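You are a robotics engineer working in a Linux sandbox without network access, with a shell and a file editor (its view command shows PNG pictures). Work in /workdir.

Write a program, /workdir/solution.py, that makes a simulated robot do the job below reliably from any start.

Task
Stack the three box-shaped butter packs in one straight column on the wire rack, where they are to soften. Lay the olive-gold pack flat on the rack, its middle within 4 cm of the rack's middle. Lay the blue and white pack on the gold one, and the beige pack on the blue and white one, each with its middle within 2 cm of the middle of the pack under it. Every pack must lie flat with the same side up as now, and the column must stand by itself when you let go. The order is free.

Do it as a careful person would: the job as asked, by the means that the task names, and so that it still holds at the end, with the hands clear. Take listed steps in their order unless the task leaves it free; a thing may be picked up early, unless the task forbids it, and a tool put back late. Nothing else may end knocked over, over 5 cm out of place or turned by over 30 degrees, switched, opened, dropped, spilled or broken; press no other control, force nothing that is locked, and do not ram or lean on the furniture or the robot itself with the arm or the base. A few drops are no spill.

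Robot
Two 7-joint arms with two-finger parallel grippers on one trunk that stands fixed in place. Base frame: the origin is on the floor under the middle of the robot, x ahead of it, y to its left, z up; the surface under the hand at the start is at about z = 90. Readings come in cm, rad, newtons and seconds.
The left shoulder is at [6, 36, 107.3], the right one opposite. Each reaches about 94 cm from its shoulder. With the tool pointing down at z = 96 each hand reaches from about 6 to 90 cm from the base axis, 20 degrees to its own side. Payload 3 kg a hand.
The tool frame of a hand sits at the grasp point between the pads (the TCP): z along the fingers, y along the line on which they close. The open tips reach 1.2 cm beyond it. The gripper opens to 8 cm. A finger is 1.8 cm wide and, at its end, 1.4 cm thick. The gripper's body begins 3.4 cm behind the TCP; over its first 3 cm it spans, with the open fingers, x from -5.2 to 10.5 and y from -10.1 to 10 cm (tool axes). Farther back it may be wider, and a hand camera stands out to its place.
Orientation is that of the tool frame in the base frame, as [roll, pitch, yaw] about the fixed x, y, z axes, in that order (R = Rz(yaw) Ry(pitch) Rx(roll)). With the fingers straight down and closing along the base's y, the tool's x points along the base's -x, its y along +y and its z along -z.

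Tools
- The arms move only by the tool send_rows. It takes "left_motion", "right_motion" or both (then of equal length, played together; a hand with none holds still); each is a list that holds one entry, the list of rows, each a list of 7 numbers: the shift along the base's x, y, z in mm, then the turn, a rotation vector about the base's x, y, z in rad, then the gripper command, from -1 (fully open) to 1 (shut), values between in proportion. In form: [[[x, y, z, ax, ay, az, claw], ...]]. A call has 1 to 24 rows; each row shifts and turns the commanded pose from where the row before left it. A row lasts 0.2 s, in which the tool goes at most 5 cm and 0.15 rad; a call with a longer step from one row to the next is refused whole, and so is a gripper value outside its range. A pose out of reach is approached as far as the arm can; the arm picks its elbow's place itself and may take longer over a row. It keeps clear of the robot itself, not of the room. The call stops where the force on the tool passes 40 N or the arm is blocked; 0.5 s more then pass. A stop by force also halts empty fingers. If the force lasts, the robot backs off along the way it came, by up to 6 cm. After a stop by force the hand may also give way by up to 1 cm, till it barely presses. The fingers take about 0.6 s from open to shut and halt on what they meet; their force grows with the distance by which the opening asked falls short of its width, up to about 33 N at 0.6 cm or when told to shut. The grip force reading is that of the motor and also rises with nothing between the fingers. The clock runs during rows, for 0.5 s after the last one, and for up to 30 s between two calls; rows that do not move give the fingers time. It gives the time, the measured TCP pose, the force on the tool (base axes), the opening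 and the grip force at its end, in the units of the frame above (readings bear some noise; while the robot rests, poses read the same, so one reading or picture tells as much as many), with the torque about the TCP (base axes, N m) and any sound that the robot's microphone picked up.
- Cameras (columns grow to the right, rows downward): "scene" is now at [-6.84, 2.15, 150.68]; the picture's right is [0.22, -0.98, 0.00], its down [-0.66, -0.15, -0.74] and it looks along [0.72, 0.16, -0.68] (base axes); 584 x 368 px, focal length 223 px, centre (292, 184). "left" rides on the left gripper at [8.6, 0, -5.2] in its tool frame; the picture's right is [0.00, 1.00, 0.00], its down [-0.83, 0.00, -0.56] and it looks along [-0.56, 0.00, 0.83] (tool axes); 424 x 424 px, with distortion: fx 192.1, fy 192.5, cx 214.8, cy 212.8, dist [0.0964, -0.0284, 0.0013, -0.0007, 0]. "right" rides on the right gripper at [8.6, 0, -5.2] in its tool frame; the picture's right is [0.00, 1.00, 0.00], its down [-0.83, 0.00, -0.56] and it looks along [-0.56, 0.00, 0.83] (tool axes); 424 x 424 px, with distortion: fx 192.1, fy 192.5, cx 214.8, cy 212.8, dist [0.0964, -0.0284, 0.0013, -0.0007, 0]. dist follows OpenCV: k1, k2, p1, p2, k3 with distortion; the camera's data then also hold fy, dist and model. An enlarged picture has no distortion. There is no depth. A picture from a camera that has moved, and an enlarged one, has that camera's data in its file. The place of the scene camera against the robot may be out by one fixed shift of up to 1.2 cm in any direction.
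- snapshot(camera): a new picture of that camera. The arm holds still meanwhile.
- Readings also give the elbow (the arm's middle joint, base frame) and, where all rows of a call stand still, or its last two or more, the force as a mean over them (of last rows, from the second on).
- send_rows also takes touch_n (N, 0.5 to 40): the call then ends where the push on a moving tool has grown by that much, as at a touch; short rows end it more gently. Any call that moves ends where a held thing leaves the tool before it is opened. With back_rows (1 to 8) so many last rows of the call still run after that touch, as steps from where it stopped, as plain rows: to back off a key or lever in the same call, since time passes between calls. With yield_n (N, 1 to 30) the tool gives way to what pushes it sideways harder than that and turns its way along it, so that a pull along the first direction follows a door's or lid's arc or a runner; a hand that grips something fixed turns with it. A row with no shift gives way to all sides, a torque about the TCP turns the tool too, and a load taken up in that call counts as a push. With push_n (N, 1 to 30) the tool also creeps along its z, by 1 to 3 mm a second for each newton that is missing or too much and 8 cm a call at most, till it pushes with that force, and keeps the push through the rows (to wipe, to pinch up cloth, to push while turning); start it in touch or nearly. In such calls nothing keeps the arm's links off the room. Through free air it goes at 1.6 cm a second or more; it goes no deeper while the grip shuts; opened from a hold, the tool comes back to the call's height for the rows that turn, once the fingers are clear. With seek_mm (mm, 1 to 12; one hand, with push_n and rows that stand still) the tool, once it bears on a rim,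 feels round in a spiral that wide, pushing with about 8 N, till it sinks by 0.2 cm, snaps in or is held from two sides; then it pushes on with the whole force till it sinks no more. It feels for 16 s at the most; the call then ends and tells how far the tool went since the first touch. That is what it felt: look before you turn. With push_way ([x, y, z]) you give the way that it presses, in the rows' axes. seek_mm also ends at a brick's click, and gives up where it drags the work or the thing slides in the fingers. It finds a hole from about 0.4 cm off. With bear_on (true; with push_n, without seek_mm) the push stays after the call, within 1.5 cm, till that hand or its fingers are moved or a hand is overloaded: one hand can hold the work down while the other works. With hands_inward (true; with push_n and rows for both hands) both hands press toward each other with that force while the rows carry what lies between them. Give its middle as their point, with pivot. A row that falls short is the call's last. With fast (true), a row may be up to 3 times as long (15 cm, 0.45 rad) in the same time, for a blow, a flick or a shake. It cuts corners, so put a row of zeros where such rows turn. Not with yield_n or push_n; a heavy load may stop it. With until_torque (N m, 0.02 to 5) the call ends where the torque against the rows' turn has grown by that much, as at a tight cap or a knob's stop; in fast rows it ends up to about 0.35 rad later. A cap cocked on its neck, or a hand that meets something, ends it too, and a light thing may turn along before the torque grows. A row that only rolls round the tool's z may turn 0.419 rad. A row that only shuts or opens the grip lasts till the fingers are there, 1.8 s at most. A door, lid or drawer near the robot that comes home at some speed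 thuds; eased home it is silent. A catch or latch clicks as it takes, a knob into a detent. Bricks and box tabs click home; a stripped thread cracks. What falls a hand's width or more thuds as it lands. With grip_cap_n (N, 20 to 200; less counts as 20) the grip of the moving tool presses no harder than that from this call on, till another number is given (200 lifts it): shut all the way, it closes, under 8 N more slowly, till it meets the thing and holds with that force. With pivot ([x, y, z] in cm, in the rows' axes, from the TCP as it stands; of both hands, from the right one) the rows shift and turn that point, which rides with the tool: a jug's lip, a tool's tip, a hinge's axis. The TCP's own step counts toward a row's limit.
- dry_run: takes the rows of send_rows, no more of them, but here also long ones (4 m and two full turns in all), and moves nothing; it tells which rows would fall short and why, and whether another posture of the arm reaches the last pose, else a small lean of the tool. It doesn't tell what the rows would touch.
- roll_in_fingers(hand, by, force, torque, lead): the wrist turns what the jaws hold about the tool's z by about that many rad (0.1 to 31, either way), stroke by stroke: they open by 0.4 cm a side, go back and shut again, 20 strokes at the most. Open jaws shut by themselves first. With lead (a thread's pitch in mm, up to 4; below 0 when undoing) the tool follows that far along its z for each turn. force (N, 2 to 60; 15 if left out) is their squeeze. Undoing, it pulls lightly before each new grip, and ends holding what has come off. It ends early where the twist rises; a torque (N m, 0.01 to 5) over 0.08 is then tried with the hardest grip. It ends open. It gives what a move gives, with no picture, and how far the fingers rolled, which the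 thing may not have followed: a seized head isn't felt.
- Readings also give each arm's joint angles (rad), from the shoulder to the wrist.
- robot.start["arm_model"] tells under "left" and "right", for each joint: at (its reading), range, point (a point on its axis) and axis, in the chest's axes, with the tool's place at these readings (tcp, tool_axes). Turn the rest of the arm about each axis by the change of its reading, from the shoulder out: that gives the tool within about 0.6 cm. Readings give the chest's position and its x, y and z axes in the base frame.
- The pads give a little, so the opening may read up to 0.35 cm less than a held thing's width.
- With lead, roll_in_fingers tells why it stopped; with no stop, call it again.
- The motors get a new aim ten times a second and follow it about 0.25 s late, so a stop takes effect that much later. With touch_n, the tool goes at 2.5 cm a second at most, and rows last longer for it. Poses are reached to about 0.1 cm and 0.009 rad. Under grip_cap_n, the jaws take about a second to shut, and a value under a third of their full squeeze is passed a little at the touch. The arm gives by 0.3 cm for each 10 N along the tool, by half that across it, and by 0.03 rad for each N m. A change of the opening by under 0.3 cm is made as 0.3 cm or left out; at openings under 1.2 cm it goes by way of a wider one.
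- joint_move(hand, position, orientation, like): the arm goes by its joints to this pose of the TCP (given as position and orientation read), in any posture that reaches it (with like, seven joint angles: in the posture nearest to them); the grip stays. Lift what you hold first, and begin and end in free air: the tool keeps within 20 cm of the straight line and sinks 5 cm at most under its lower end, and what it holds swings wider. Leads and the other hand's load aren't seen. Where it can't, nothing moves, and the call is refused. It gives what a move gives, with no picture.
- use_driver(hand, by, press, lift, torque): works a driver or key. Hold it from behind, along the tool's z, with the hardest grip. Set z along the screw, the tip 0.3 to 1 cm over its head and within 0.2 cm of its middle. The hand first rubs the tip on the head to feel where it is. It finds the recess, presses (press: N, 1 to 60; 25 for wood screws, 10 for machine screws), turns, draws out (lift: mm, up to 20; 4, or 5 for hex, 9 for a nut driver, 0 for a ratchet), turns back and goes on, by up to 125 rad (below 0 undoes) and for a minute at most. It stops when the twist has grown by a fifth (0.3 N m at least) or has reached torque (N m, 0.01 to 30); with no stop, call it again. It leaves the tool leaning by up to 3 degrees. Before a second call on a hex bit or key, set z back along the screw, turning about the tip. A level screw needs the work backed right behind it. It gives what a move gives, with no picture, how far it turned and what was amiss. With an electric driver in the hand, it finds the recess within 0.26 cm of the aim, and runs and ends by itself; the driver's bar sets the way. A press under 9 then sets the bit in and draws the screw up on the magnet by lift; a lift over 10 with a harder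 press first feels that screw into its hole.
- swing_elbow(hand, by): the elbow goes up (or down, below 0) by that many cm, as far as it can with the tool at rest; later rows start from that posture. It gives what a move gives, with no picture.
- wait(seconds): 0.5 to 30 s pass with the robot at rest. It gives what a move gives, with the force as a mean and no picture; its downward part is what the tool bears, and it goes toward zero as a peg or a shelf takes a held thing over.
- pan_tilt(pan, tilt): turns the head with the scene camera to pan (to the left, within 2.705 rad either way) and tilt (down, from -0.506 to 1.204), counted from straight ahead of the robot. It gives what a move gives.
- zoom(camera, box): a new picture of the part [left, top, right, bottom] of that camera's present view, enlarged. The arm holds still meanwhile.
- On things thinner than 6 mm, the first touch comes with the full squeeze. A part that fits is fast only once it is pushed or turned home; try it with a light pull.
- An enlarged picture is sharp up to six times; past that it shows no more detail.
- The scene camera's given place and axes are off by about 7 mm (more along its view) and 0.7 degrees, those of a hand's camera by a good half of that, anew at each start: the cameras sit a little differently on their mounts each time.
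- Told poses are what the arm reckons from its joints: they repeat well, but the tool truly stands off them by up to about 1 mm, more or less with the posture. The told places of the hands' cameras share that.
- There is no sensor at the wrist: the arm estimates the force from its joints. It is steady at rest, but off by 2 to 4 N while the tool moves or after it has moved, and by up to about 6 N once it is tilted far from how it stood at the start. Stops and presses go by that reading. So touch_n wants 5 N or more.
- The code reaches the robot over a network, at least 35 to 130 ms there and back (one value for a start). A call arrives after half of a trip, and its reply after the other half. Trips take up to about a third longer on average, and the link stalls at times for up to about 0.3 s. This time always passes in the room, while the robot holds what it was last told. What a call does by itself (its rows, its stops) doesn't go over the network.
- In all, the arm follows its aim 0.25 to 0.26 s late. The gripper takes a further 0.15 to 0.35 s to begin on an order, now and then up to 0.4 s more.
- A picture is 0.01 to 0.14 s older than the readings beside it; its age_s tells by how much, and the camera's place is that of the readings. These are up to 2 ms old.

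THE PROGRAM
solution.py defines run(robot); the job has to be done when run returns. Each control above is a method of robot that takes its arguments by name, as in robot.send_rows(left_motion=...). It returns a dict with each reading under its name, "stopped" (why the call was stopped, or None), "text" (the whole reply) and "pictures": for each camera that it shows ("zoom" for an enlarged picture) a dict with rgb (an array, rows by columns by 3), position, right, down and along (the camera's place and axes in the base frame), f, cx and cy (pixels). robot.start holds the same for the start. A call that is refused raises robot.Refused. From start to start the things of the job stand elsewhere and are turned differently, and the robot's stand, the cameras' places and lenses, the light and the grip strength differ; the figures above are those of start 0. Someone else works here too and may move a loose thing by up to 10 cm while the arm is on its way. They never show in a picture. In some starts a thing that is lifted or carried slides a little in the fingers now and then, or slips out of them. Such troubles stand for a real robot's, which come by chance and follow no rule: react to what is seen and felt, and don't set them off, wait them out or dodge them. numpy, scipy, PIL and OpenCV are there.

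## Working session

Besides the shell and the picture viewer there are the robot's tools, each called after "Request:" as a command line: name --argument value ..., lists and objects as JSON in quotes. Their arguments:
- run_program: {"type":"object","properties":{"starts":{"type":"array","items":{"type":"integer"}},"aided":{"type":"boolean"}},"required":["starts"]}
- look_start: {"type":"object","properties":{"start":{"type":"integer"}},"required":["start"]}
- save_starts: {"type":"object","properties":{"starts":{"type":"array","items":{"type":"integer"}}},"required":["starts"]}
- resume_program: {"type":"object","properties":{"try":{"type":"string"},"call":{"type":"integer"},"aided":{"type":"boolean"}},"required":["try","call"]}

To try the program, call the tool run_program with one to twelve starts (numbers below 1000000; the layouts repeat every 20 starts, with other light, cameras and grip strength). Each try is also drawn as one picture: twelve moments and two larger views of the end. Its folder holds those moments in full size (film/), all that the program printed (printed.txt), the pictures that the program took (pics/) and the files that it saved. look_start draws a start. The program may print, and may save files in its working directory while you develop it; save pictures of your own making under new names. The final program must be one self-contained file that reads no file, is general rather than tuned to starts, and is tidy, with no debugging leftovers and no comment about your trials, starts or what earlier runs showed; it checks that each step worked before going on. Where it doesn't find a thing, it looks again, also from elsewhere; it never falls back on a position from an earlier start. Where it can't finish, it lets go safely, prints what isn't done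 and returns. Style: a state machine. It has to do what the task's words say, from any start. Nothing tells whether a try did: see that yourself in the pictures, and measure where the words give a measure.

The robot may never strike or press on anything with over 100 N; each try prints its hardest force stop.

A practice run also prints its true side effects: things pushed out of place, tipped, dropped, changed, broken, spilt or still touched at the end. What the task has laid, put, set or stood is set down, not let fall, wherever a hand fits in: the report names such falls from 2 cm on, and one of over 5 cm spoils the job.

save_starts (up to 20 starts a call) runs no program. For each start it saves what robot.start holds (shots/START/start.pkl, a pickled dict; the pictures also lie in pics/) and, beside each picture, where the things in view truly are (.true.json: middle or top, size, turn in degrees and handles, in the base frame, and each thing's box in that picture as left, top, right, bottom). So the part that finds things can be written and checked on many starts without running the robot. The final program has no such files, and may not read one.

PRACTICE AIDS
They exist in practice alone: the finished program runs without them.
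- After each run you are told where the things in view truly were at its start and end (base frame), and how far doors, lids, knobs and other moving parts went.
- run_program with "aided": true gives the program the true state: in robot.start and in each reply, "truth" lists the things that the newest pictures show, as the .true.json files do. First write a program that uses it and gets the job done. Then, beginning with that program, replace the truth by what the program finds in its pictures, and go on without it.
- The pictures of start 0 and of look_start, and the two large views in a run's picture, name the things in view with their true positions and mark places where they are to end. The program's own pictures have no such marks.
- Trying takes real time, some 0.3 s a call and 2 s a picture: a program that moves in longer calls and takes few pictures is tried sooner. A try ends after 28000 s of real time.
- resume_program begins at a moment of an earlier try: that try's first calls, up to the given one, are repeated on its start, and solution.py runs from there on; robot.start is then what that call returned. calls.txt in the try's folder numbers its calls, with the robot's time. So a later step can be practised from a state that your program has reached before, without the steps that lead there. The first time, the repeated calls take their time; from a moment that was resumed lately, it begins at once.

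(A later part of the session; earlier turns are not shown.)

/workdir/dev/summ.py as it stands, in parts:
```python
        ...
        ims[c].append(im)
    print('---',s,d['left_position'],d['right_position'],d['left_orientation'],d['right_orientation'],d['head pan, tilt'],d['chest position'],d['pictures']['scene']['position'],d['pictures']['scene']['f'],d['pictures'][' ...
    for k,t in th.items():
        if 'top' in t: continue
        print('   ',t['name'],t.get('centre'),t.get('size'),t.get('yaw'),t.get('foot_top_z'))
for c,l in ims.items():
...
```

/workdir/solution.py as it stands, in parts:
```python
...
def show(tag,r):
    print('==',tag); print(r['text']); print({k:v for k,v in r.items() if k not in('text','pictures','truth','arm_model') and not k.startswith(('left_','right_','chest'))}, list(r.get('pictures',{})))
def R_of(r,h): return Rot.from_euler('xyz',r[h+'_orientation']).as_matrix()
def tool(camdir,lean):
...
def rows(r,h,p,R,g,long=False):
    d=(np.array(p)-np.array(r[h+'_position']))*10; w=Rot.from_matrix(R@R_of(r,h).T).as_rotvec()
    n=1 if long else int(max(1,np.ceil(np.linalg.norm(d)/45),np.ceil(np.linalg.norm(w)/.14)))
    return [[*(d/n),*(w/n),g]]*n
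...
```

View /workdir/dev/a.png

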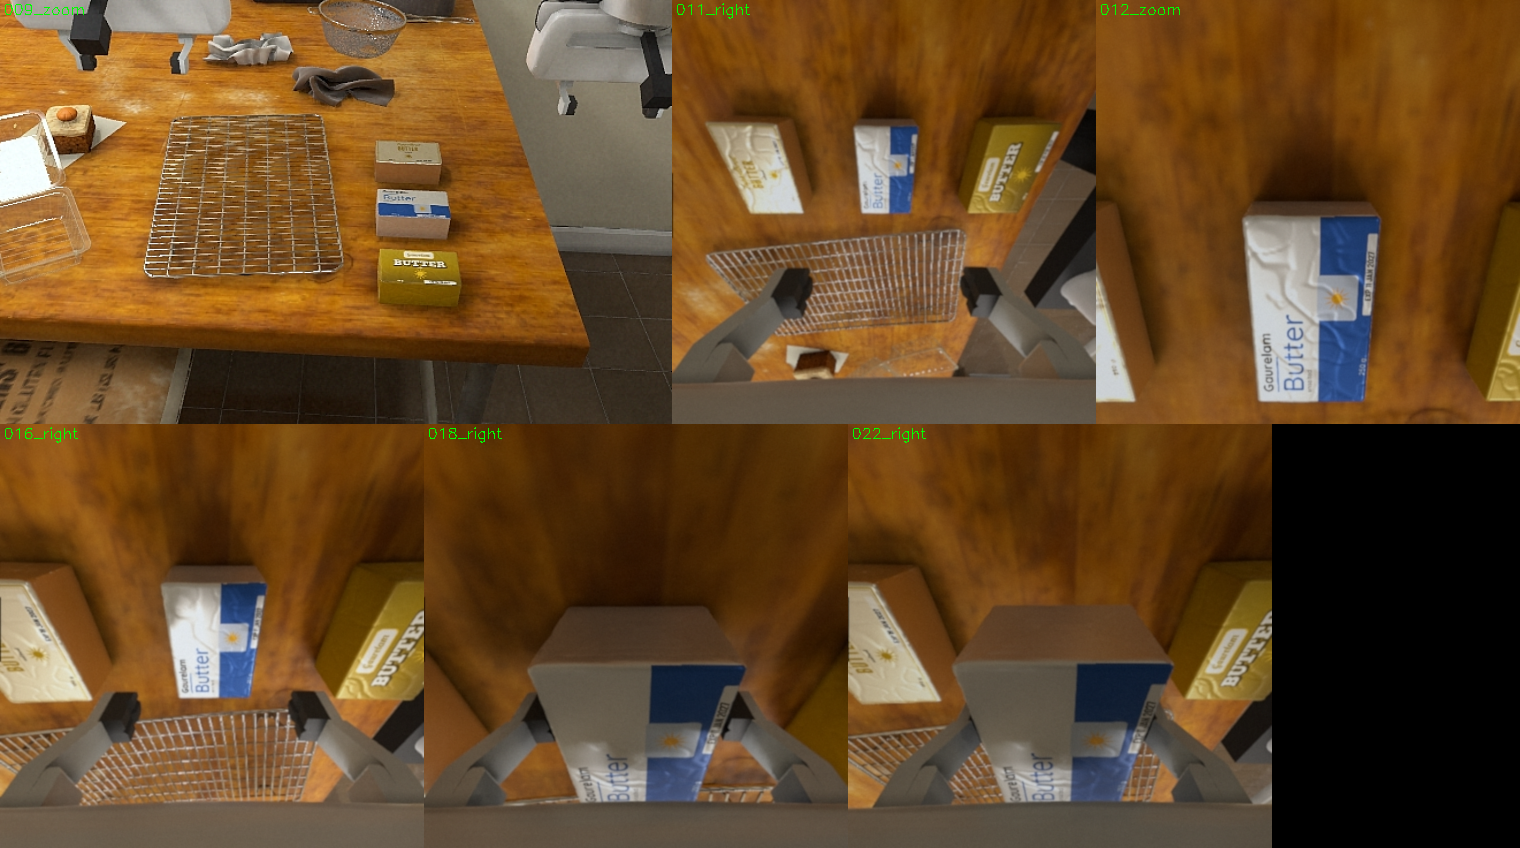

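```bash
cd /workdir; cat > dev/aided.py <<'E'
import numpy as np, pickle, time
from dataclasses import dataclass, field
from scipy.spatial.transform import Rotation
PACK=np.array([10,6.2,4.]); ORDER=('gold','blue','beige')
OPEN,SHUT=-1,1
def wrap(a,p=2*np.pi): return (a+p/2)%p-p/2
def tool_axes(heading,lean): return Rotation.from_euler('yz',[-lean,heading]).as_matrix()@np.diag([-1.,1,-1])
LOG=[]
class Arm:
    def __init__(s,job,side):
        s.job,s.side=job,side; st=job.robot.start; m=st['arm_model'][side]; pt=np.array(m['point'])
        s.shoulder=pt[0]+st['chest position']
        s.span=np.linalg.norm(pt[3]-pt[1])+np.linalg.norm(pt[5]-pt[3])
        w=np.array(m['tcp'])-pt[5]; z=np.array(m['tool_axes'][2]); s.back=w@z; s.aside=np.linalg.norm(w-s.back*z)
        s.heading=0.; s.lean=0.; s.claw=OPEN
        s.home=np.array([48,38 if side=='left' else -36,116.])
    @property
    def p(s): return np.array(s.job.r[s.side+'_position'])
    @property
    def R(s): return Rotation.from_euler('xyz',s.job.r[s.side+'_orientation']).as_matrix()
    def bearing(s,p): return np.arctan2(*(p-s.shoulder)[1::-1])
    def slack(s,p,h,l):
        z=tool_axes(h,l)[:,2]; d=p-s.back*z-s.shoulder; a=d@z
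        return s.span-np.hypot(a,np.linalg.norm(d-a*z)-s.aside)
    def move(s,p,h=None,l=None,step=3.,**kw):
        h=s.heading if h is None else h; l=s.lean if l is None else l
        p=np.array(p,float); d=p-s.p
        n=int(max(1,np.ceil(np.linalg.norm(d)/step),np.ceil(np.hypot(h-s.heading,l-s.lean)/.12)))
        rows=[]; R=s.R
        for i in range(1,n+1):
            Q=tool_axes(s.heading+(h-s.heading)*i/n,s.lean+(l-s.lean)*i/n)
            rows.append([*(d*10/n),*Rotation.from_matrix(Q@R.T).as_rotvec(),s.claw]); R=Q
        for i in range(0,n,24):
            r=s.job.r=s.job.robot.send_rows(**{s.side+'_motion':[rows[i:i+24]]},**kw)
            if r['stopped']: break
        R=s.R; s.heading+=wrap(np.arctan2(-R[0,1],R[1,1])-h)+h-s.heading; s.lean=float(np.arcsin(-R[2,0]))
        if not r['stopped']: s.heading,s.lean=h,l
        s.job.log(f'move {s.side} {np.round(p,1)} h{np.degrees(h):.0f} l{np.degrees(l):.0f} err {np.linalg.norm(s.p-p):.2f} stop {r["stopped"]}',s)
        return r['stopped']
    def grip(s,c):
        s.claw=c; s.job.r=s.job.robot.send_rows(**{s.side+'_motion':[[[0]*6+[c]]]}); s.job.log(f'grip {c}',s)
    @property
    def opening(s): return s.job.r[s.side+'_opening']
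class Job:
    def __init__(s,robot):
        s.robot=robot; s.r=robot.start; s.arms={k:Arm(s,k) for k in('left','right')}; s.packs={}; s.rack=None; s.last={}
        s.update(s.r)
    def update(s,r):
        P=[t for t in r['truth'] if t['name']=='butter pack']
        if len(P)==3: s.packs=dict(zip(ORDER,P))
        else:
            for t in P:
                k=min(s.packs,key=lambda k:np.linalg.norm(np.subtract(s.packs[k]['centre'],t['centre']))); s.packs[k]=t
        for t in r['truth']:
            if t['name']=='cooling rack' and 'centre' in t: s.rack=t
        return len(P)
    def log(s,m,arm=None):
        n=s.update(s.r); out=f"{s.r['clock']:6.1f} {m} n{n}"
        if arm: out+=f" op {arm.opening} F {s.r[arm.side+'_ft_force']}"
        for k,t in {**s.packs,'rack':s.rack}.items():
            v=(*t['centre'],t.get('yaw'),t.get('tilt'))
            if s.last.get(k)!=v:
                out+=f'\n          {k} {v}'
                if arm and k!='rack': out+=f" in tool {np.round(arm.R.T@(np.array(t['centre'])-arm.p),1)}"
                out+=' '+str({a:b for a,b in t.items() if a not in('name','centre','size','yaw','tilt','foot_top_z','box')} or '')
            s.last[k]=v
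        extra=[l for l in s.r['text'].split('\n') if not l.startswith(('left','right','chest','head','clock','taken','stopped')) and 'times;' not in l]
        print(out,*extra)
    def shot(s,cam,tag):
        if cam=='scene':
            sc=s.scene; P=np.array([[x,y,92] for x in(38,100) for y in(-28,40)])-sc['position']
            uv=np.c_[P@sc['right'],P@sc['down']]/(P@sc['along'])[:,None]*sc['f']+[sc['cx'],sc['cy']]
            r=s.robot.zoom(camera='scene',box=[*map(int,uv.min(0)),*map(int,uv.max(0))]); pic=r['pictures']['zoom']
        else:
            r=s.robot.snapshot(camera=cam); pic=r['pictures'][cam]
        s.r={**s.r,**r}; s.log(f'shot {cam} {tag}')
        LOG.append(dict(cam=cam,tag=tag,pic=pic,packs=dict(s.packs),rack=s.rack,r={k:v for k,v in s.r.items() if k.startswith(('left_','right_','clock'))}))
    def options(s,c,yaw,arms=None):
        for arm in arms or s.arms.values():
            b=arm.bearing(c)
            for h in (yaw,yaw+np.pi):
                h=b+wrap(h-b)
                if abs(h-b)<np.radians(105): yield arm,h
    def grasp_point(s,c,l): return c+[0,0,0.3+0.7*l/0.35]
    def comfort(s,arm,c,h,l):
        g=s.grasp_point(c,l); return min(arm.slack(g,h,l),arm.slack(g-8*tool_axes(h,l)[:,2],h,l))
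    def best(s,c,yaw,tc,tyaws):
        out=[]
        for arm,h in s.options(c,yaw):
            for ty in tyaws:
                for _,h2 in s.options(tc,ty,[arm]):
                    for l in np.radians([0,10,20]):
                        m=min(s.comfort(arm,c,h,l),s.comfort(arm,tc,h2,l))
                        if m>0: out.append((l*2+abs(h-h2)*.3+3*max(0,2-m),arm.side,h,h2,l,m))
        return min(out) if out else None
    def park(s,arm):
        if np.linalg.norm(arm.p-arm.home)>1:
            arm.move(arm.home,0,0,step=4.5)
    def run(s):
        s.robot.pan_tilt(pan=0.08,tilt=0.68); s.scene=s.robot.snapshot(camera='scene')['pictures']['scene']
        for a in s.arms.values(): s.park(a)
        for it in range(10):
            s.shot('scene','survey')
            under=s.rack; todo=None
            for i,k in enumerate(ORDER):
                t=s.packs[k]; d=np.subtract(t['centre'],under['centre'])
                if np.hypot(*d[:2])>(2.5 if i==0 else 1) or abs(t['centre'][2]-(93.8+4*i))>.6: todo=k; break
                under=t
            if todo is None: print('DONE'); break
            t=s.packs[todo]; c=np.array(t['centre']); yaw=np.radians(t['yaw']); tc=np.r_[under['centre'][:2],93.8+4*i]
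            if t['tilt']>30: print('TUMBLED',t); break
            plan=s.best(c,yaw,tc,[np.radians(under['yaw'])] if i else [np.radians(55)])
            relay=False
            if plan is None or plan[0]>3:
                relay=True; tc=np.array([56,min(c[1],s.rack['centre'][1]-24),92]); plan=s.best(c,yaw,tc,[np.pi/2])
            print('PLAN',todo,relay,plan)
            if plan is None: break
            _,side,h,h2,l,m=plan; arm=s.arms[side]
            for a in s.arms.values():
                if a is not arm: s.park(a)
            z=tool_axes(h,l)[:,2]; g=s.grasp_point(c,l)
            up=g-8*z; hi=up+[0,0,8]
            while arm.slack(hi,h,l)<1: hi[:2]-=[np.cos(arm.bearing(hi)),np.sin(arm.bearing(hi))]
            arm.move(hi,h,l,step=4); s.shot(side,'high '+todo)
            arm.move(up); s.shot(side,'hover '+todo)
            if np.linalg.norm(np.array(s.packs[todo]['centre'])-c)>.4: print('MOVED'); arm.move(hi); s.park(arm); continue
            if arm.move(g,touch_n=8): arm.move(up); arm.move(hi); s.park(arm); continue
            s.shot(side,'around '+todo)
            arm.grip(SHUT); s.shot(side,'gripped '+todo)
            off=g-c; z2=tool_axes(h2,l)[:,2]; tg=tc+off
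            def lost():
                if arm.opening<5.5:
                    print('LOST'); s.shot(side,'lost '+todo); arm.grip(OPEN); arm.move(arm.p-8*arm.R[:,2]); s.shot(side,'lost2 '+todo); s.park(arm); return True
            arm.move(g-5.5*z,step=2)
            if lost(): continue
            s.shot(side,'lifted '+todo); s.shot('scene','lifted '+todo)
            way=g-tg; way[2]=0; stage=tg+way/np.linalg.norm(way)*14+[0,0,1.5]; stage[2]=max(stage[2],arm.p[2])
            arm.move(stage,h2,l,step=2.5)
            if lost(): continue
            s.shot(side,'stage '+todo); s.shot('scene','stage '+todo)
            arm.move(tg+[0,0,1.5],step=2.5)
            if lost(): continue
            s.shot(side,'above '+todo); s.shot('scene','above '+todo)
            if not relay:
                under=s.packs[ORDER[i-1]] if i else s.rack
                d=np.r_[np.subtract(under['centre'],s.packs[todo]['centre'])[:2],0]
                if np.linalg.norm(d)>.3: print('CORRECT',d); arm.move(arm.p+d)
            arm.move(arm.p-[0,0,3],touch_n=6); s.shot(side,'down '+todo)
            arm.grip(OPEN); arm.move(arm.p-8*z2); s.shot(side,'placed '+todo)
            hi=arm.p+[0,0,5]
            while arm.slack(hi,h2,l)<1: hi[:2]-=[np.cos(arm.bearing(hi)),np.sin(arm.bearing(hi))]
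            arm.move(hi); s.shot(side,'placedhigh '+todo)
            s.park(arm)
def run(robot):
    try: Job(robot).run()
    finally: pickle.dump(LOG,open('log.pkl','wb'))
E
cp dev/aided.py solution.py
```

```text
(no output)
```

Request:
run_program --starts '[0,7]' --aided true

```text
start 0: the program ran to its end; ended at 71 s after 66 calls; force stops 0; side effects: none; picture: runs/003_start0/film.png
truly, at the start (base frame, cm): butter pack middle [56.0, -10.0, 92.0], turned -90.0 degrees; cooling rack top [75.4, 14.4, 91.8], turned 7.0 degrees; butter pack middle [69.0, -10.0, 92.0], turned -90.0 degrees; butter pack middle [82.0, -10.0, 92.0], turned -90.0 degrees; clear cake box middle [60.2, 41.2, 91.8], turned -60.0 degrees; cooling rack middle [75.4, 14.4, 90.9], turned 7.0 degrees; cake box lid middle [74.1, 49.2, 94.3], turned to 162.0 degrees (shut 0.0, open 162.0)
truly, at the end (base frame, cm): butter pack middle [75.4, 14.3, 93.8], turned 55.0 degrees; butter pack middle [75.5, 14.2, 97.8], turned 55.0 degrees; butter pack middle [89.2, -7.5, 92.0], turned -92.0 degrees; clear cake box middle [60.2, 41.2, 91.8], turned -60.0 degrees; cake box lid middle [74.1, 49.2, 94.3], turned to 162.0 degrees (shut 0.0, open 162.0); cooling rack middle [75.4, 14.4, 90.9], turned 7.0 degrees
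truly, parts that move: cake box lid turns from 0 (shut) to 162 (open) degrees: 162 at the start, 162 to 162 on the way, 162 at the end
lue n3
  41.4 shot scene lifted blue n3
  46.5 move left [71.8  0.8 99.9] h55 l10 err 0.17 stop None n3 op 6.2 F [-1.2, -1.3, -2.3]
          blue (71.8, 0.8, 99.4, 55.0, 0) in tool [ 0.2 -0.   0.7] 
  46.5 shot left stage blue n3
  46.5 shot scene stage blue n3
  48.3 move left [75.4 14.3 99.9] h55 l10 err 0.06 stop None n3 op 6.2 F [-1.3, -0.3, -2.6]
          blue (75.4, 14.1, 99.2, 55.0, 1) in tool [ 0.3 -0.1  0.7] 
  48.3 shot left above blue n3
  48.3 shot scene above blue n3
          blue (75.4, 14.2, 99.2, 55.0, 0) 
  49.9 move left [75.4 14.3 96.9] h55 l10 err 1.64 stop stopped in row 1 (left hand): the force on the tool changed by as much as was asked; the commanded pose now lies on the row's line, as far along as the tool got n3 op 6.2 F [-1.1, 0.0, -0.2]
          blue (75.5, 14.3, 97.8, 55.0, 0) in tool [ 0.2 -0.1  0.7] 
  49.9 shot left down blue n3
          blue (75.4, 14.3, 97.8, 55.0, 0) 
  51.1 grip -1 n3 op 7.99 F [-1.5, 0.5, 0.7]
          blue (75.5, 14.2, 97.8, 55.0, 0) in tool [ 0.2 -0.1  0.7] 
  52.3 move left [ 74.6  13.2 106.4] h55 l10 err 0.07 stop None n3 op 7.99 F [-0.1, -0.5, 0.2]
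  52.3 shot left placed blue n3
  53.3 move left [ 74.7  13.2 111.4] h55 l10 err 0.07 stop None n3 op 7.99 F [-0.4, -0.1, 0.2]
  53.3 shot left placedhigh blue n3
  55.7 move left [ 48.  38. 116.] h0 l0 err 0.09 stop None n3 op 7.99 F [0.6, -0.1, 0.6]
  55.7 shot scene survey n3
PLAN beige True (np.float64(0.7282387185346701), 'right', np.float64(1.5707963267948961), np.float64(1.5707963267948963), np.float64(0.3490658503988659), np.float64(1.9899643274210206))
  59.9 move right [ 81.  -13.  108.5] h90 l20 err 0.17 stop None n3 op 7.99 F [1.4, -0.5, 0.4]
  59.9 shot right high beige n3
  61.9 move right [ 82.  -12.7 100.5] h90 l20 err 0.10 stop None n3 op 7.99 F [3.0, -1.8, 3.0]
  61.9 shot right hover beige n3
  65.2 move right [ 82. -10.  93.] h90 l20 err 2.60 stop stopped in row 3 (right hand): the force on the tool changed by as much as was asked; the commanded pose now lies on the row's line, as far along as the tool got n3 op 7.99 F [1.0, -1.7, 2.7]
          beige (89.2, -7.5, 92.0, -92.0, 0) in tool [-2.  -7.1  4.4] 
  66.3 move right [ 82.  -12.7 100.5] h90 l20 err 0.11 stop None n3 op 7.99 F [1.8, -1.6, 2.0]
  67.5 move right [ 81.  -13.  108.5] h90 l20 err 0.05 stop None n3 op 7.99 F [1.4, -1.7, 1.1]
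  70.9 move right [ 48. -36. 116.] h0 l0 err 0.08 stop None n3 op 7.99 F [1.2, -0.3, 1.5]
  70.9 shot scene survey n3
PLAN beige True None

start 7: the program ran to its end; ended at 107 s after 109 calls; force stops 0; side effects: none; picture: runs/003_start7/film.png
truly, at the start (base frame, cm): butter pack middle [56.0, -5.0, 92.0], turned -90.0 degrees; cooling rack top [69.6, 15.6, 91.8], turned 176.0 degrees; butter pack middle [69.0, -5.0, 92.0], turned -90.0 degrees; butter pack middle [82.0, -5.0, 92.0], turned -90.0 degrees; cooling rack middle [69.6, 15.6, 90.9], turned 176.0 degrees; clear cake box middle [60.2, 46.2, 91.8], turned -60.0 degrees; cake box lid middle [74.1, 54.2, 94.3], turned to 162.0 degrees (shut 0.0, open 162.0); pumpkin cake middle [87.3, 50.3, 92.5]
truly, at the end (base frame, cm): butter pack middle [69.6, 15.7, 93.8], turned 55.0 degrees; butter pack middle [69.7, 15.6, 97.8], turned 55.0 degrees; butter pack middle [69.6, 15.6, 101.8], turned 55.0 degrees; clear cake box middle [60.2, 46.2, 91.8], turned -60.0 degrees; cake box lid middle [74.1, 54.2, 94.3], turned to 162.0 degrees (shut 0.0, open 162.0); cooling rack middle [69.6, 15.6, 90.9], turned 176.0 degrees
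truly, parts that move: cake box lid turns from 0 (shut) to 162 (open) degrees: 162 at the start, 162 to 162 on the way, 162 at the end
3
  77.2 move right [ 56.  -11.2 105.4] h90 l20 err 0.05 stop None n3 op 7.98 F [0.3, -0.3, -1.3]
  77.2 shot right placedhigh beige n3
  80.6 move right [ 48. -36. 116.] h0 l0 err 0.05 stop None n3 op 7.98 F [0.8, -0.6, -1.2]
  80.6 shot scene survey n3
PLAN beige False (np.float64(0.7592182246175333), 'left', np.float64(-1.5707963267948966), np.float64(0.9599310885968808), np.float64(0.0), np.float64(9.275354194772447))
  84.1 move left [ 56.1  -8.4 108.3] h-90 l0 err 0.06 stop None n3 op 7.98 F [0.3, 0.1, 1.4]
  84.1 shot left high beige n3
  85.3 move left [ 56.1  -8.4 100.3] h-90 l0 err 0.08 stop None n3 op 7.98 F [0.2, 1.0, 0.8]
  85.3 shot left hover beige n3
  89.1 move left [56.1 -8.4 92.3] h-90 l0 err 0.10 stop None n3 op 7.98 F [-0.3, 1.0, -0.4]
  89.1 shot left around beige n3
  90.8 grip 1 n3 op 6.19 F [-2.3, 2.1, 2.1]
          beige (56.2, -8.5, 92.0, -90.0, 0) in tool [-0.1  0.   0.2] 
  90.8 shot left gripped beige n3
  92.0 move left [56.1 -8.4 97.8] h-90 l0 err 0.12 stop None n3 op 6.19 F [0.4, 2.5, -3.7]
          beige (56.0, -8.4, 97.5, -90.0, 0) in tool [-0.1 -0.   0.3] 
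  92.0 shot left lifted beige n3
  92.0 shot scene lifted beige n3
  97.0 move left [ 62.8   3.4 103.6] h55 l0 err 0.16 stop None n3 op 6.19 F [0.2, 0.9, -3.9]
          beige (62.9, 3.3, 103.3, 54.0, 0) in tool [ 0.  -0.   0.2] 
  97.0 shot left stage beige n3
  97.0 shot scene stage beige n3
          beige (62.9, 3.3, 103.3, 55.0, 0) 
  98.9 move left [ 69.7  15.6 103.6] h55 l0 err 0.12 stop None n3 op 6.19 F [0.2, 0.2, -3.0]
          beige (69.6, 15.7, 103.4, 56.0, 0) in tool [-0.1  0.   0.2] 
  98.9 shot left above beige n3
          beige (69.6, 15.6, 103.4, 56.0, 0) 
  98.9 shot scene above beige n3
 100.5 move left [ 69.6  15.6 100.6] h55 l0 err 1.43 stop stopped in row 1 (left hand): the force on the tool changed by as much as was asked; the commanded pose now lies on the row's line, as far along as the tool got n3 op 6.19 F [1.0, 1.9, -1.4]
          beige (69.6, 15.6, 101.8, 55.0, 0) in tool [-0.   0.   0.3] 
 100.5 shot left down beige n3
 101.7 grip -1 n3 op 7.98 F [0.7, 1.4, 1.0]
 103.0 move left [ 69.6  15.6 110.1] h55 l-0 err 0.07 stop None n3 op 7.98 F [0.0, 1.1, -0.9]
 103.0 shot left placed beige n3
 104.0 move left [ 69.7  15.6 115.1] h55 l-0 err 0.05 stop None n3 op 7.98 F [0.0, 0.7, -1.2]
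 104.0 shot left placedhigh beige n3
 107.2 move left [ 48.  38. 116.] h0 l0 err 0.18 stop None n3 op 7.98 F [0.3, 0.6, 0.5]
 107.2 shot scene survey n3
DONE
```

```bash
cd /workdir; ls runs/003_start0; cat runs/003_start0/printed.txt | cut -c1-170 | head -50; cat runs/003_start7/printed.txt | cut -c1-150 | sed -n 60,130p
```

```text
calls.txt
film
film.png
log.pkl
pics
printed.txt
solution.py
   2.7 move left [ 48.  38. 116.] h0 l0 err 0.07 stop None n3 op 7.99 F [0.1, -1.2, 0.9]
          gold (56.0, -10.0, 92.0, -90.0, 0) in tool [ -8.1 -47.9  24.1] 
          blue (69.0, -10.0, 92.0, -90.0, 0) in tool [-21.1 -47.9  24.1] 
          beige (82.0, -10.0, 92.0, -90.0, 0) in tool [-34.1 -47.9  24.1] 
          rack (75.4, 14.4, 90.9, 7.0, 0) 
   4.1 move right [ 48. -36. 116.] h0 l0 err 0.09 stop None n3 op 7.99 F [1.5, -0.6, -0.7]
   4.1 shot scene survey n3
PLAN gold False (np.float64(0.7592182246175334), 'left', np.float64(-1.5707963267948966), np.float64(0.9599310885968815), np.float64(0.0), np.float64(6.218456478576613))
   7.8 move left [ 56.  -10.  108.3] h-90 l0 err 0.05 stop None n3 op 7.99 F [-0.4, -0.8, 0.7]
   7.8 shot left high gold n3
   9.0 move left [ 56.  -10.  100.3] h-90 l0 err 0.04 stop None n3 op 7.99 F [-0.5, -0.3, -0.1]
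   9.0 shot left hover gold n3
  12.8 move left [ 56.  -10.   92.3] h-90 l0 err 0.07 stop None n3 op 7.99 F [-1.1, -0.7, 2.2]
  12.8 shot left around gold n3
  14.5 grip 1 n3 op 6.2 F [-0.1, -1.1, 1.2]
  14.5 shot left gripped gold n3
  15.7 move left [ 56.  -10.   97.8] h-90 l0 err 0.01 stop None n3 op 6.2 F [-0.1, 0.2, -2.8]
          gold (56.0, -10.0, 97.6, -90.0, 0) in tool [-0.  -0.   0.2] 
  15.7 shot left lifted gold n3
          gold (56.0, -10.0, 97.5, -90.0, 0) 
  15.7 shot scene lifted gold n3
  20.8 move left [66.7  3.4 97.8] h55 l0 err 0.13 stop None n3 op 6.2 F [-1.3, -1.0, -2.3]
          gold (66.8, 3.4, 97.6, 54.0, 0) in tool [0.  0.  0.2] 
  20.8 shot left stage gold n3
  20.8 shot scene stage gold n3
  22.6 move left [75.4 14.4 95.6] h55 l0 err 0.07 stop None n3 op 6.2 F [-0.6, -0.4, -2.4]
          gold (75.4, 14.3, 95.4, 55.0, 0) in tool [ 0.  -0.   0.2] 
  22.6 shot left above gold n3
  22.6 shot scene above gold n3
  24.3 move left [75.4 14.3 92.6] h55 l0 err 1.45 stop stopped in row 1 (left hand): the force on the tool changed by as much as was asked; the commanded pose now lies on
          gold (75.4, 14.3, 93.8, 55.0, 0) in tool [ 0.1 -0.1  0.3] 
  24.3 shot left down gold n3
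  25.5 grip -1 n3 op 7.99 F [-0.8, -0.9, 1.9]
  26.6 move left [ 75.4  14.4 102.1] h55 l0 err 0.06 stop None n3 op 7.99 F [0.1, -0.2, -1.7]
  26.6 shot left placed gold n3
  27.7 move left [ 75.3  14.4 107.1] h55 l0 err 0.01 stop None n3 op 7.99 F [-0.3, -0.1, -0.7]
  27.7 shot left placedhigh gold n3
  30.1 move left [ 48.  38. 116.] h0 l0 err 0.08 stop None n3 op 7.99 F [0.1, -1.3, 0.0]
  30.1 shot scene survey n3
PLAN blue False (np.float64(1.1082840750163991), 'left', np.float64(-1.5707963267948966), np.float64(0.9599310885968808), np.float64(0.17453292519943295), np.float64(4.32
  33.5 move left [ 69.   -8.6 108.5] h-90 l10 err 0.17 stop None n3 op 7.99 F [-0.1, 1.2, 0.3]
  33.5 shot left high blue n3
  34.7 move left [ 69.   -8.6 100.5] h-90 l10 err 0.14 stop None n3 op 7.99 F [0.6, 0.1, 1.4]
  34.7 shot left hover blue n3
  38.5 move left [ 69.  -10.   92.6] h-90 l10 err 0.06 stop None n3 op 7.99 F [-0.9, 0.1, 1.1]
  38.5 shot left around blue n3
  40.2 grip 1 n3 op 6.2 F [-2.5, 1.4, 4.0]
  40.2 shot left gripped blue n3
  41.4 move left [69.  -9.  98.1] h-90 l10 err 0.05 stop None n3 op 6.2 F [0.9, 0.0, -2.6]
          blue (68.9, -9.0, 97.4, -90.0, 0) in tool [ 0.2 -0.1  0.6] 
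          blue (69.6, 15.7, 99.3, 55.0, 0) in tool [-0.   0.1  0.3] 
  48.4 shot left above blue n3
  48.4 shot scene above blue n3
  50.0 move left [69.6 15.7 96.6] h55 l0 err 1.51 stop stopped in row 1 (left hand): the force on the tool changed by as much as was asked; the comman
          blue (69.6, 15.7, 97.8, 55.0, 0) in tool [-0.   0.1  0.3] 
  50.0 shot left down blue n3
  51.2 grip -1 n3 op 7.98 F [0.0, 0.5, 0.0]
          blue (69.7, 15.6, 97.8, 55.0, 0) in tool [-0.  -0.1  0.3] 
  52.4 move left [ 69.6  15.6 106.2] h55 l0 err 0.08 stop None n3 op 7.98 F [0.5, 0.2, -0.4]
  52.4 shot left placed blue n3
  53.3 move left [ 69.6  15.7 111.1] h55 l0 err 0.07 stop None n3 op 7.98 F [-0.5, 1.7, -0.1]
  53.3 shot left placedhigh blue n3
  55.7 move left [ 48.  38. 116.] h0 l0 err 0.08 stop None n3 op 7.98 F [0.5, -0.7, -1.0]
  55.7 shot scene survey n3
PLAN beige True (np.float64(4.307319998943968), 'right', np.float64(1.570796326794897), np.float64(1.5707963267948966), np.float64(0.3490658503988659)
  59.1 move right [ 79.2  -8.8 108.5] h90 l20 err 0.28 stop None n3 op 8.01 F [1.3, -1.4, 0.8]
  59.1 shot right high beige n3
  61.0 move right [ 82.   -7.7 100.5] h90 l20 err 0.22 stop None n3 op 8.01 F [0.7, -1.1, -0.8]
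  61.0 shot right hover beige n3
  64.9 move right [82. -5. 93.] h90 l20 err 0.03 stop None n3 op 8.01 F [0.2, -1.1, 0.1]
  64.9 shot right around beige n3
  66.8 grip 1 n3 op 6.19 F [1.1, -0.6, 0.1]
  66.8 shot right gripped beige n3
  68.0 move right [82.  -6.9 98.2] h90 l20 err 0.04 stop None n3 op 6.19 F [0.2, -0.4, -3.1]
          beige (82.0, -6.9, 97.2, -90.0, 1) in tool [ 0.3 -0.   0.9] 
  68.0 shot right lifted beige n3
          beige (82.0, -7.0, 97.2, -90.0, 1) 
  68.0 shot scene lifted beige n3
  70.4 move right [69.9 -6.6 98.2] h90 l20 err 0.18 stop None n3 op 6.19 F [0.7, -1.4, -3.0]
          beige (69.9, -6.4, 97.2, -90.0, 1) in tool [ 0.3 -0.   0.9] 
  70.4 shot right stage beige n3
  70.4 shot scene stage beige n3
  72.2 move right [56.  -8.4 94.5] h90 l20 err 0.09 stop None n3 op 6.19 F [0.6, -0.9, -3.3]
          beige (56.1, -8.5, 93.5, -90.0, 0) in tool [ 0.3 -0.1  0.9] 
  72.2 shot right above beige n3
          beige (56.1, -8.5, 93.6, -90.0, 0) 
  72.2 shot scene above beige n3
          beige (56.0, -8.5, 93.6, -90.0, 0) 
  73.8 move right [56.  -8.5 91.5] h90 l20 err 1.47 stop stopped in row 1 (right hand): the force on the tool changed by as much as was asked; the com
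          beige (56.1, -8.4, 92.0, -90.0, 0) in tool [ 0.3 -0.1  0.9] 
  73.8 shot right down beige n3
  75.0 grip -1 n3 op 7.98 F [1.1, -0.8, -1.2]
  76.2 move right [ 56.  -11.2 100.5] h90 l20 err 0.06 stop None n3 op 7.98 F [-0.1, -1.1, -1.6]
  76.2 shot right placed beige n3
  77.2 move right [ 56.  -11.2 105.4] h90 l20 err 0.05 stop None n3 op 7.98 F [0.3, -0.3, -1.3]
  77.2 shot right placedhigh beige n3
  80.6 move right [ 48. -36. 116.] h0 l0 err 0.05 stop None n3 op 7.98 F [0.8, -0.6, -1.2]
  80.6 shot scene survey n3
PLAN beige False (np.float64(0.7592182246175333), 'left', np.float64(-1.5707963267948966), np.float64(0.9599310885968808), np.float64(0.0), np.float64
  84.1 move left [ 56.1  -8.4 108.3] h-90 l0 err 0.06 stop None n3 op 7.98 F [0.3, 0.1, 1.4]
  84.1 shot left high beige n3
  85.3 move left [ 56.1  -8.4 100.3] h-90 l0 err 0.08 stop None n3 op 7.98 F [0.2, 1.0, 0.8]
  85.3 shot left hover beige n3
  89.1 move left [56.1 -8.4 92.3] h-90 l0 err 0.10 stop None n3 op 7.98 F [-0.3, 1.0, -0.4]
  89.1 shot left around beige n3
  90.8 grip 1 n3 op 6.19 F [-2.3, 2.1, 2.1]
          beige (56.2, -8.5, 92.0, -90.0, 0) in tool [-0.1  0.   0.2] 
  90.8 shot left gripped beige n3
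  92.0 move left [56.1 -8.4 97.8] h-90 l0 err 0.12 stop None n3 op 6.19 F [0.4, 2.5, -3.7]
          beige (56.0, -8.4, 97.5, -90.0, 0) in tool [-0.1 -0.   0.3] 
  92.0 shot left lifted beige n3
  92.0 shot scene lifted beige n3
  97.0 move left [ 62.8   3.4 103.6] h55 l0 err 0.16 stop None n3 op 6.19 F [0.2, 0.9, -3.9]
          beige (62.9, 3.3, 103.3, 54.0, 0) in tool [ 0.  -0.   0.2] 
  97.0 shot left stage beige n3
  97.0 shot scene stage beige n3
          beige (62.9, 3.3, 103.3, 55.0, 0) 
  98.9 move left [ 69.7  15.6 103.6] h55 l0 err 0.12 stop None n3 op 6.19 F [0.2, 0.2, -3.0]
          beige (69.6, 15.7, 103.4, 56.0, 0) in tool [-0.1  0.   0.2] 
  98.9 shot left above beige n3
          beige (69.6, 15.6, 103.4, 56.0, 0) 
```

View /workdir/runs/003_start7/film.png

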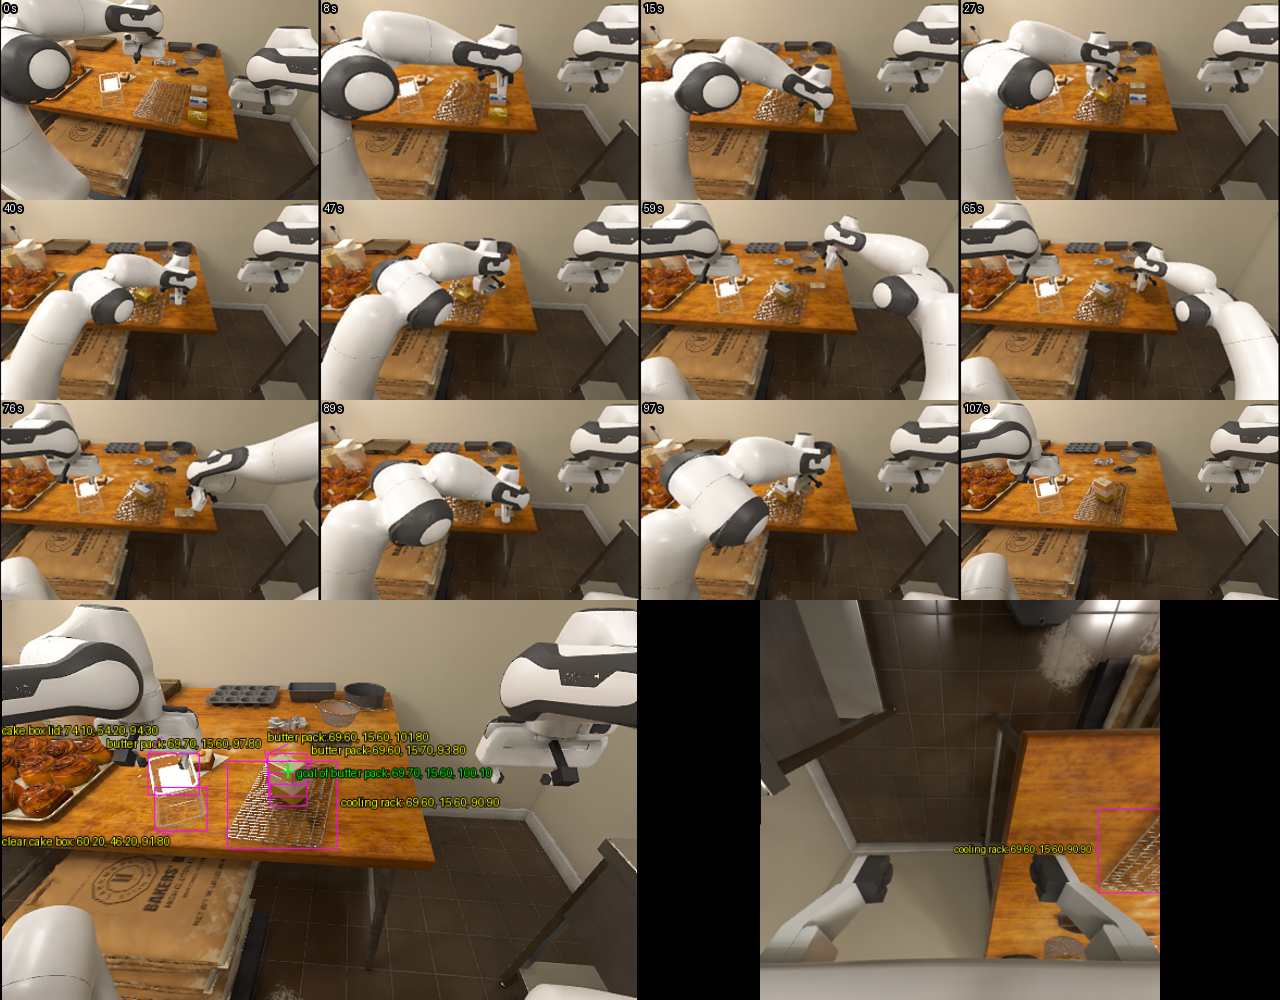

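```bash
cd /workdir; python3 - <<'E'
s=open('dev/aided.py').read()
s=s.replace("""            arm.move(arm.home,0,0,step=4.5)
""","""            arm.move(arm.home,0,0,step=4.5)
            print('elbow before',s.r[arm.side+'_elbow'],s.r[arm.side+'_joint angles'])
            if abs(s.r[arm.side+'_joint angles'][2])>0.3:
                try: s.r=s.robot.joint_move(hand=arm.side,position=list(arm.home),orientation=[np.pi,0,np.pi],like=[0,-0.2,0,2,0,1.3,0])
                except s.robot.Refused as e: print('refused',e)
                s.log('joint_move',arm); print('elbow after',s.r[arm.side+'_elbow'],s.r[arm.side+'_joint angles'])
""")
s=s.replace("""out+=f" op {arm.opening} F""","""out+=f" el {s.r[arm.side+'_elbow']} op {arm.opening} F""")
s=s.replace("""stop {r["stopped"]}'""","""stop {str(r["stopped"])[:90]}'""")
s=s.replace("""            if s.last.get(k)!=v:
                out+=""","""            if k not in s.last or np.abs(np.subtract(s.last[k][:3],v[:3])).max()>.25 or abs(s.last[k][3]-v[3])>2 or abs(s.last[k][4]-v[4])>1:
                out+=""")
s=s.replace("""    finally: pickle.dump(LOG,open('log.pkl','wb'))""","""    finally:
        pickle.dump(LOG,open('log.pkl','wb')); print('.'*3000)""")
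open('dev/aided.py','w').write(s)
E
cp dev/aided.py solution.py; df -h . | tail -1; du -sh runs/003_start7
```

```text
/dev/vda        252G  1.5G   80G   2% /
54M	runs/003_start7
```

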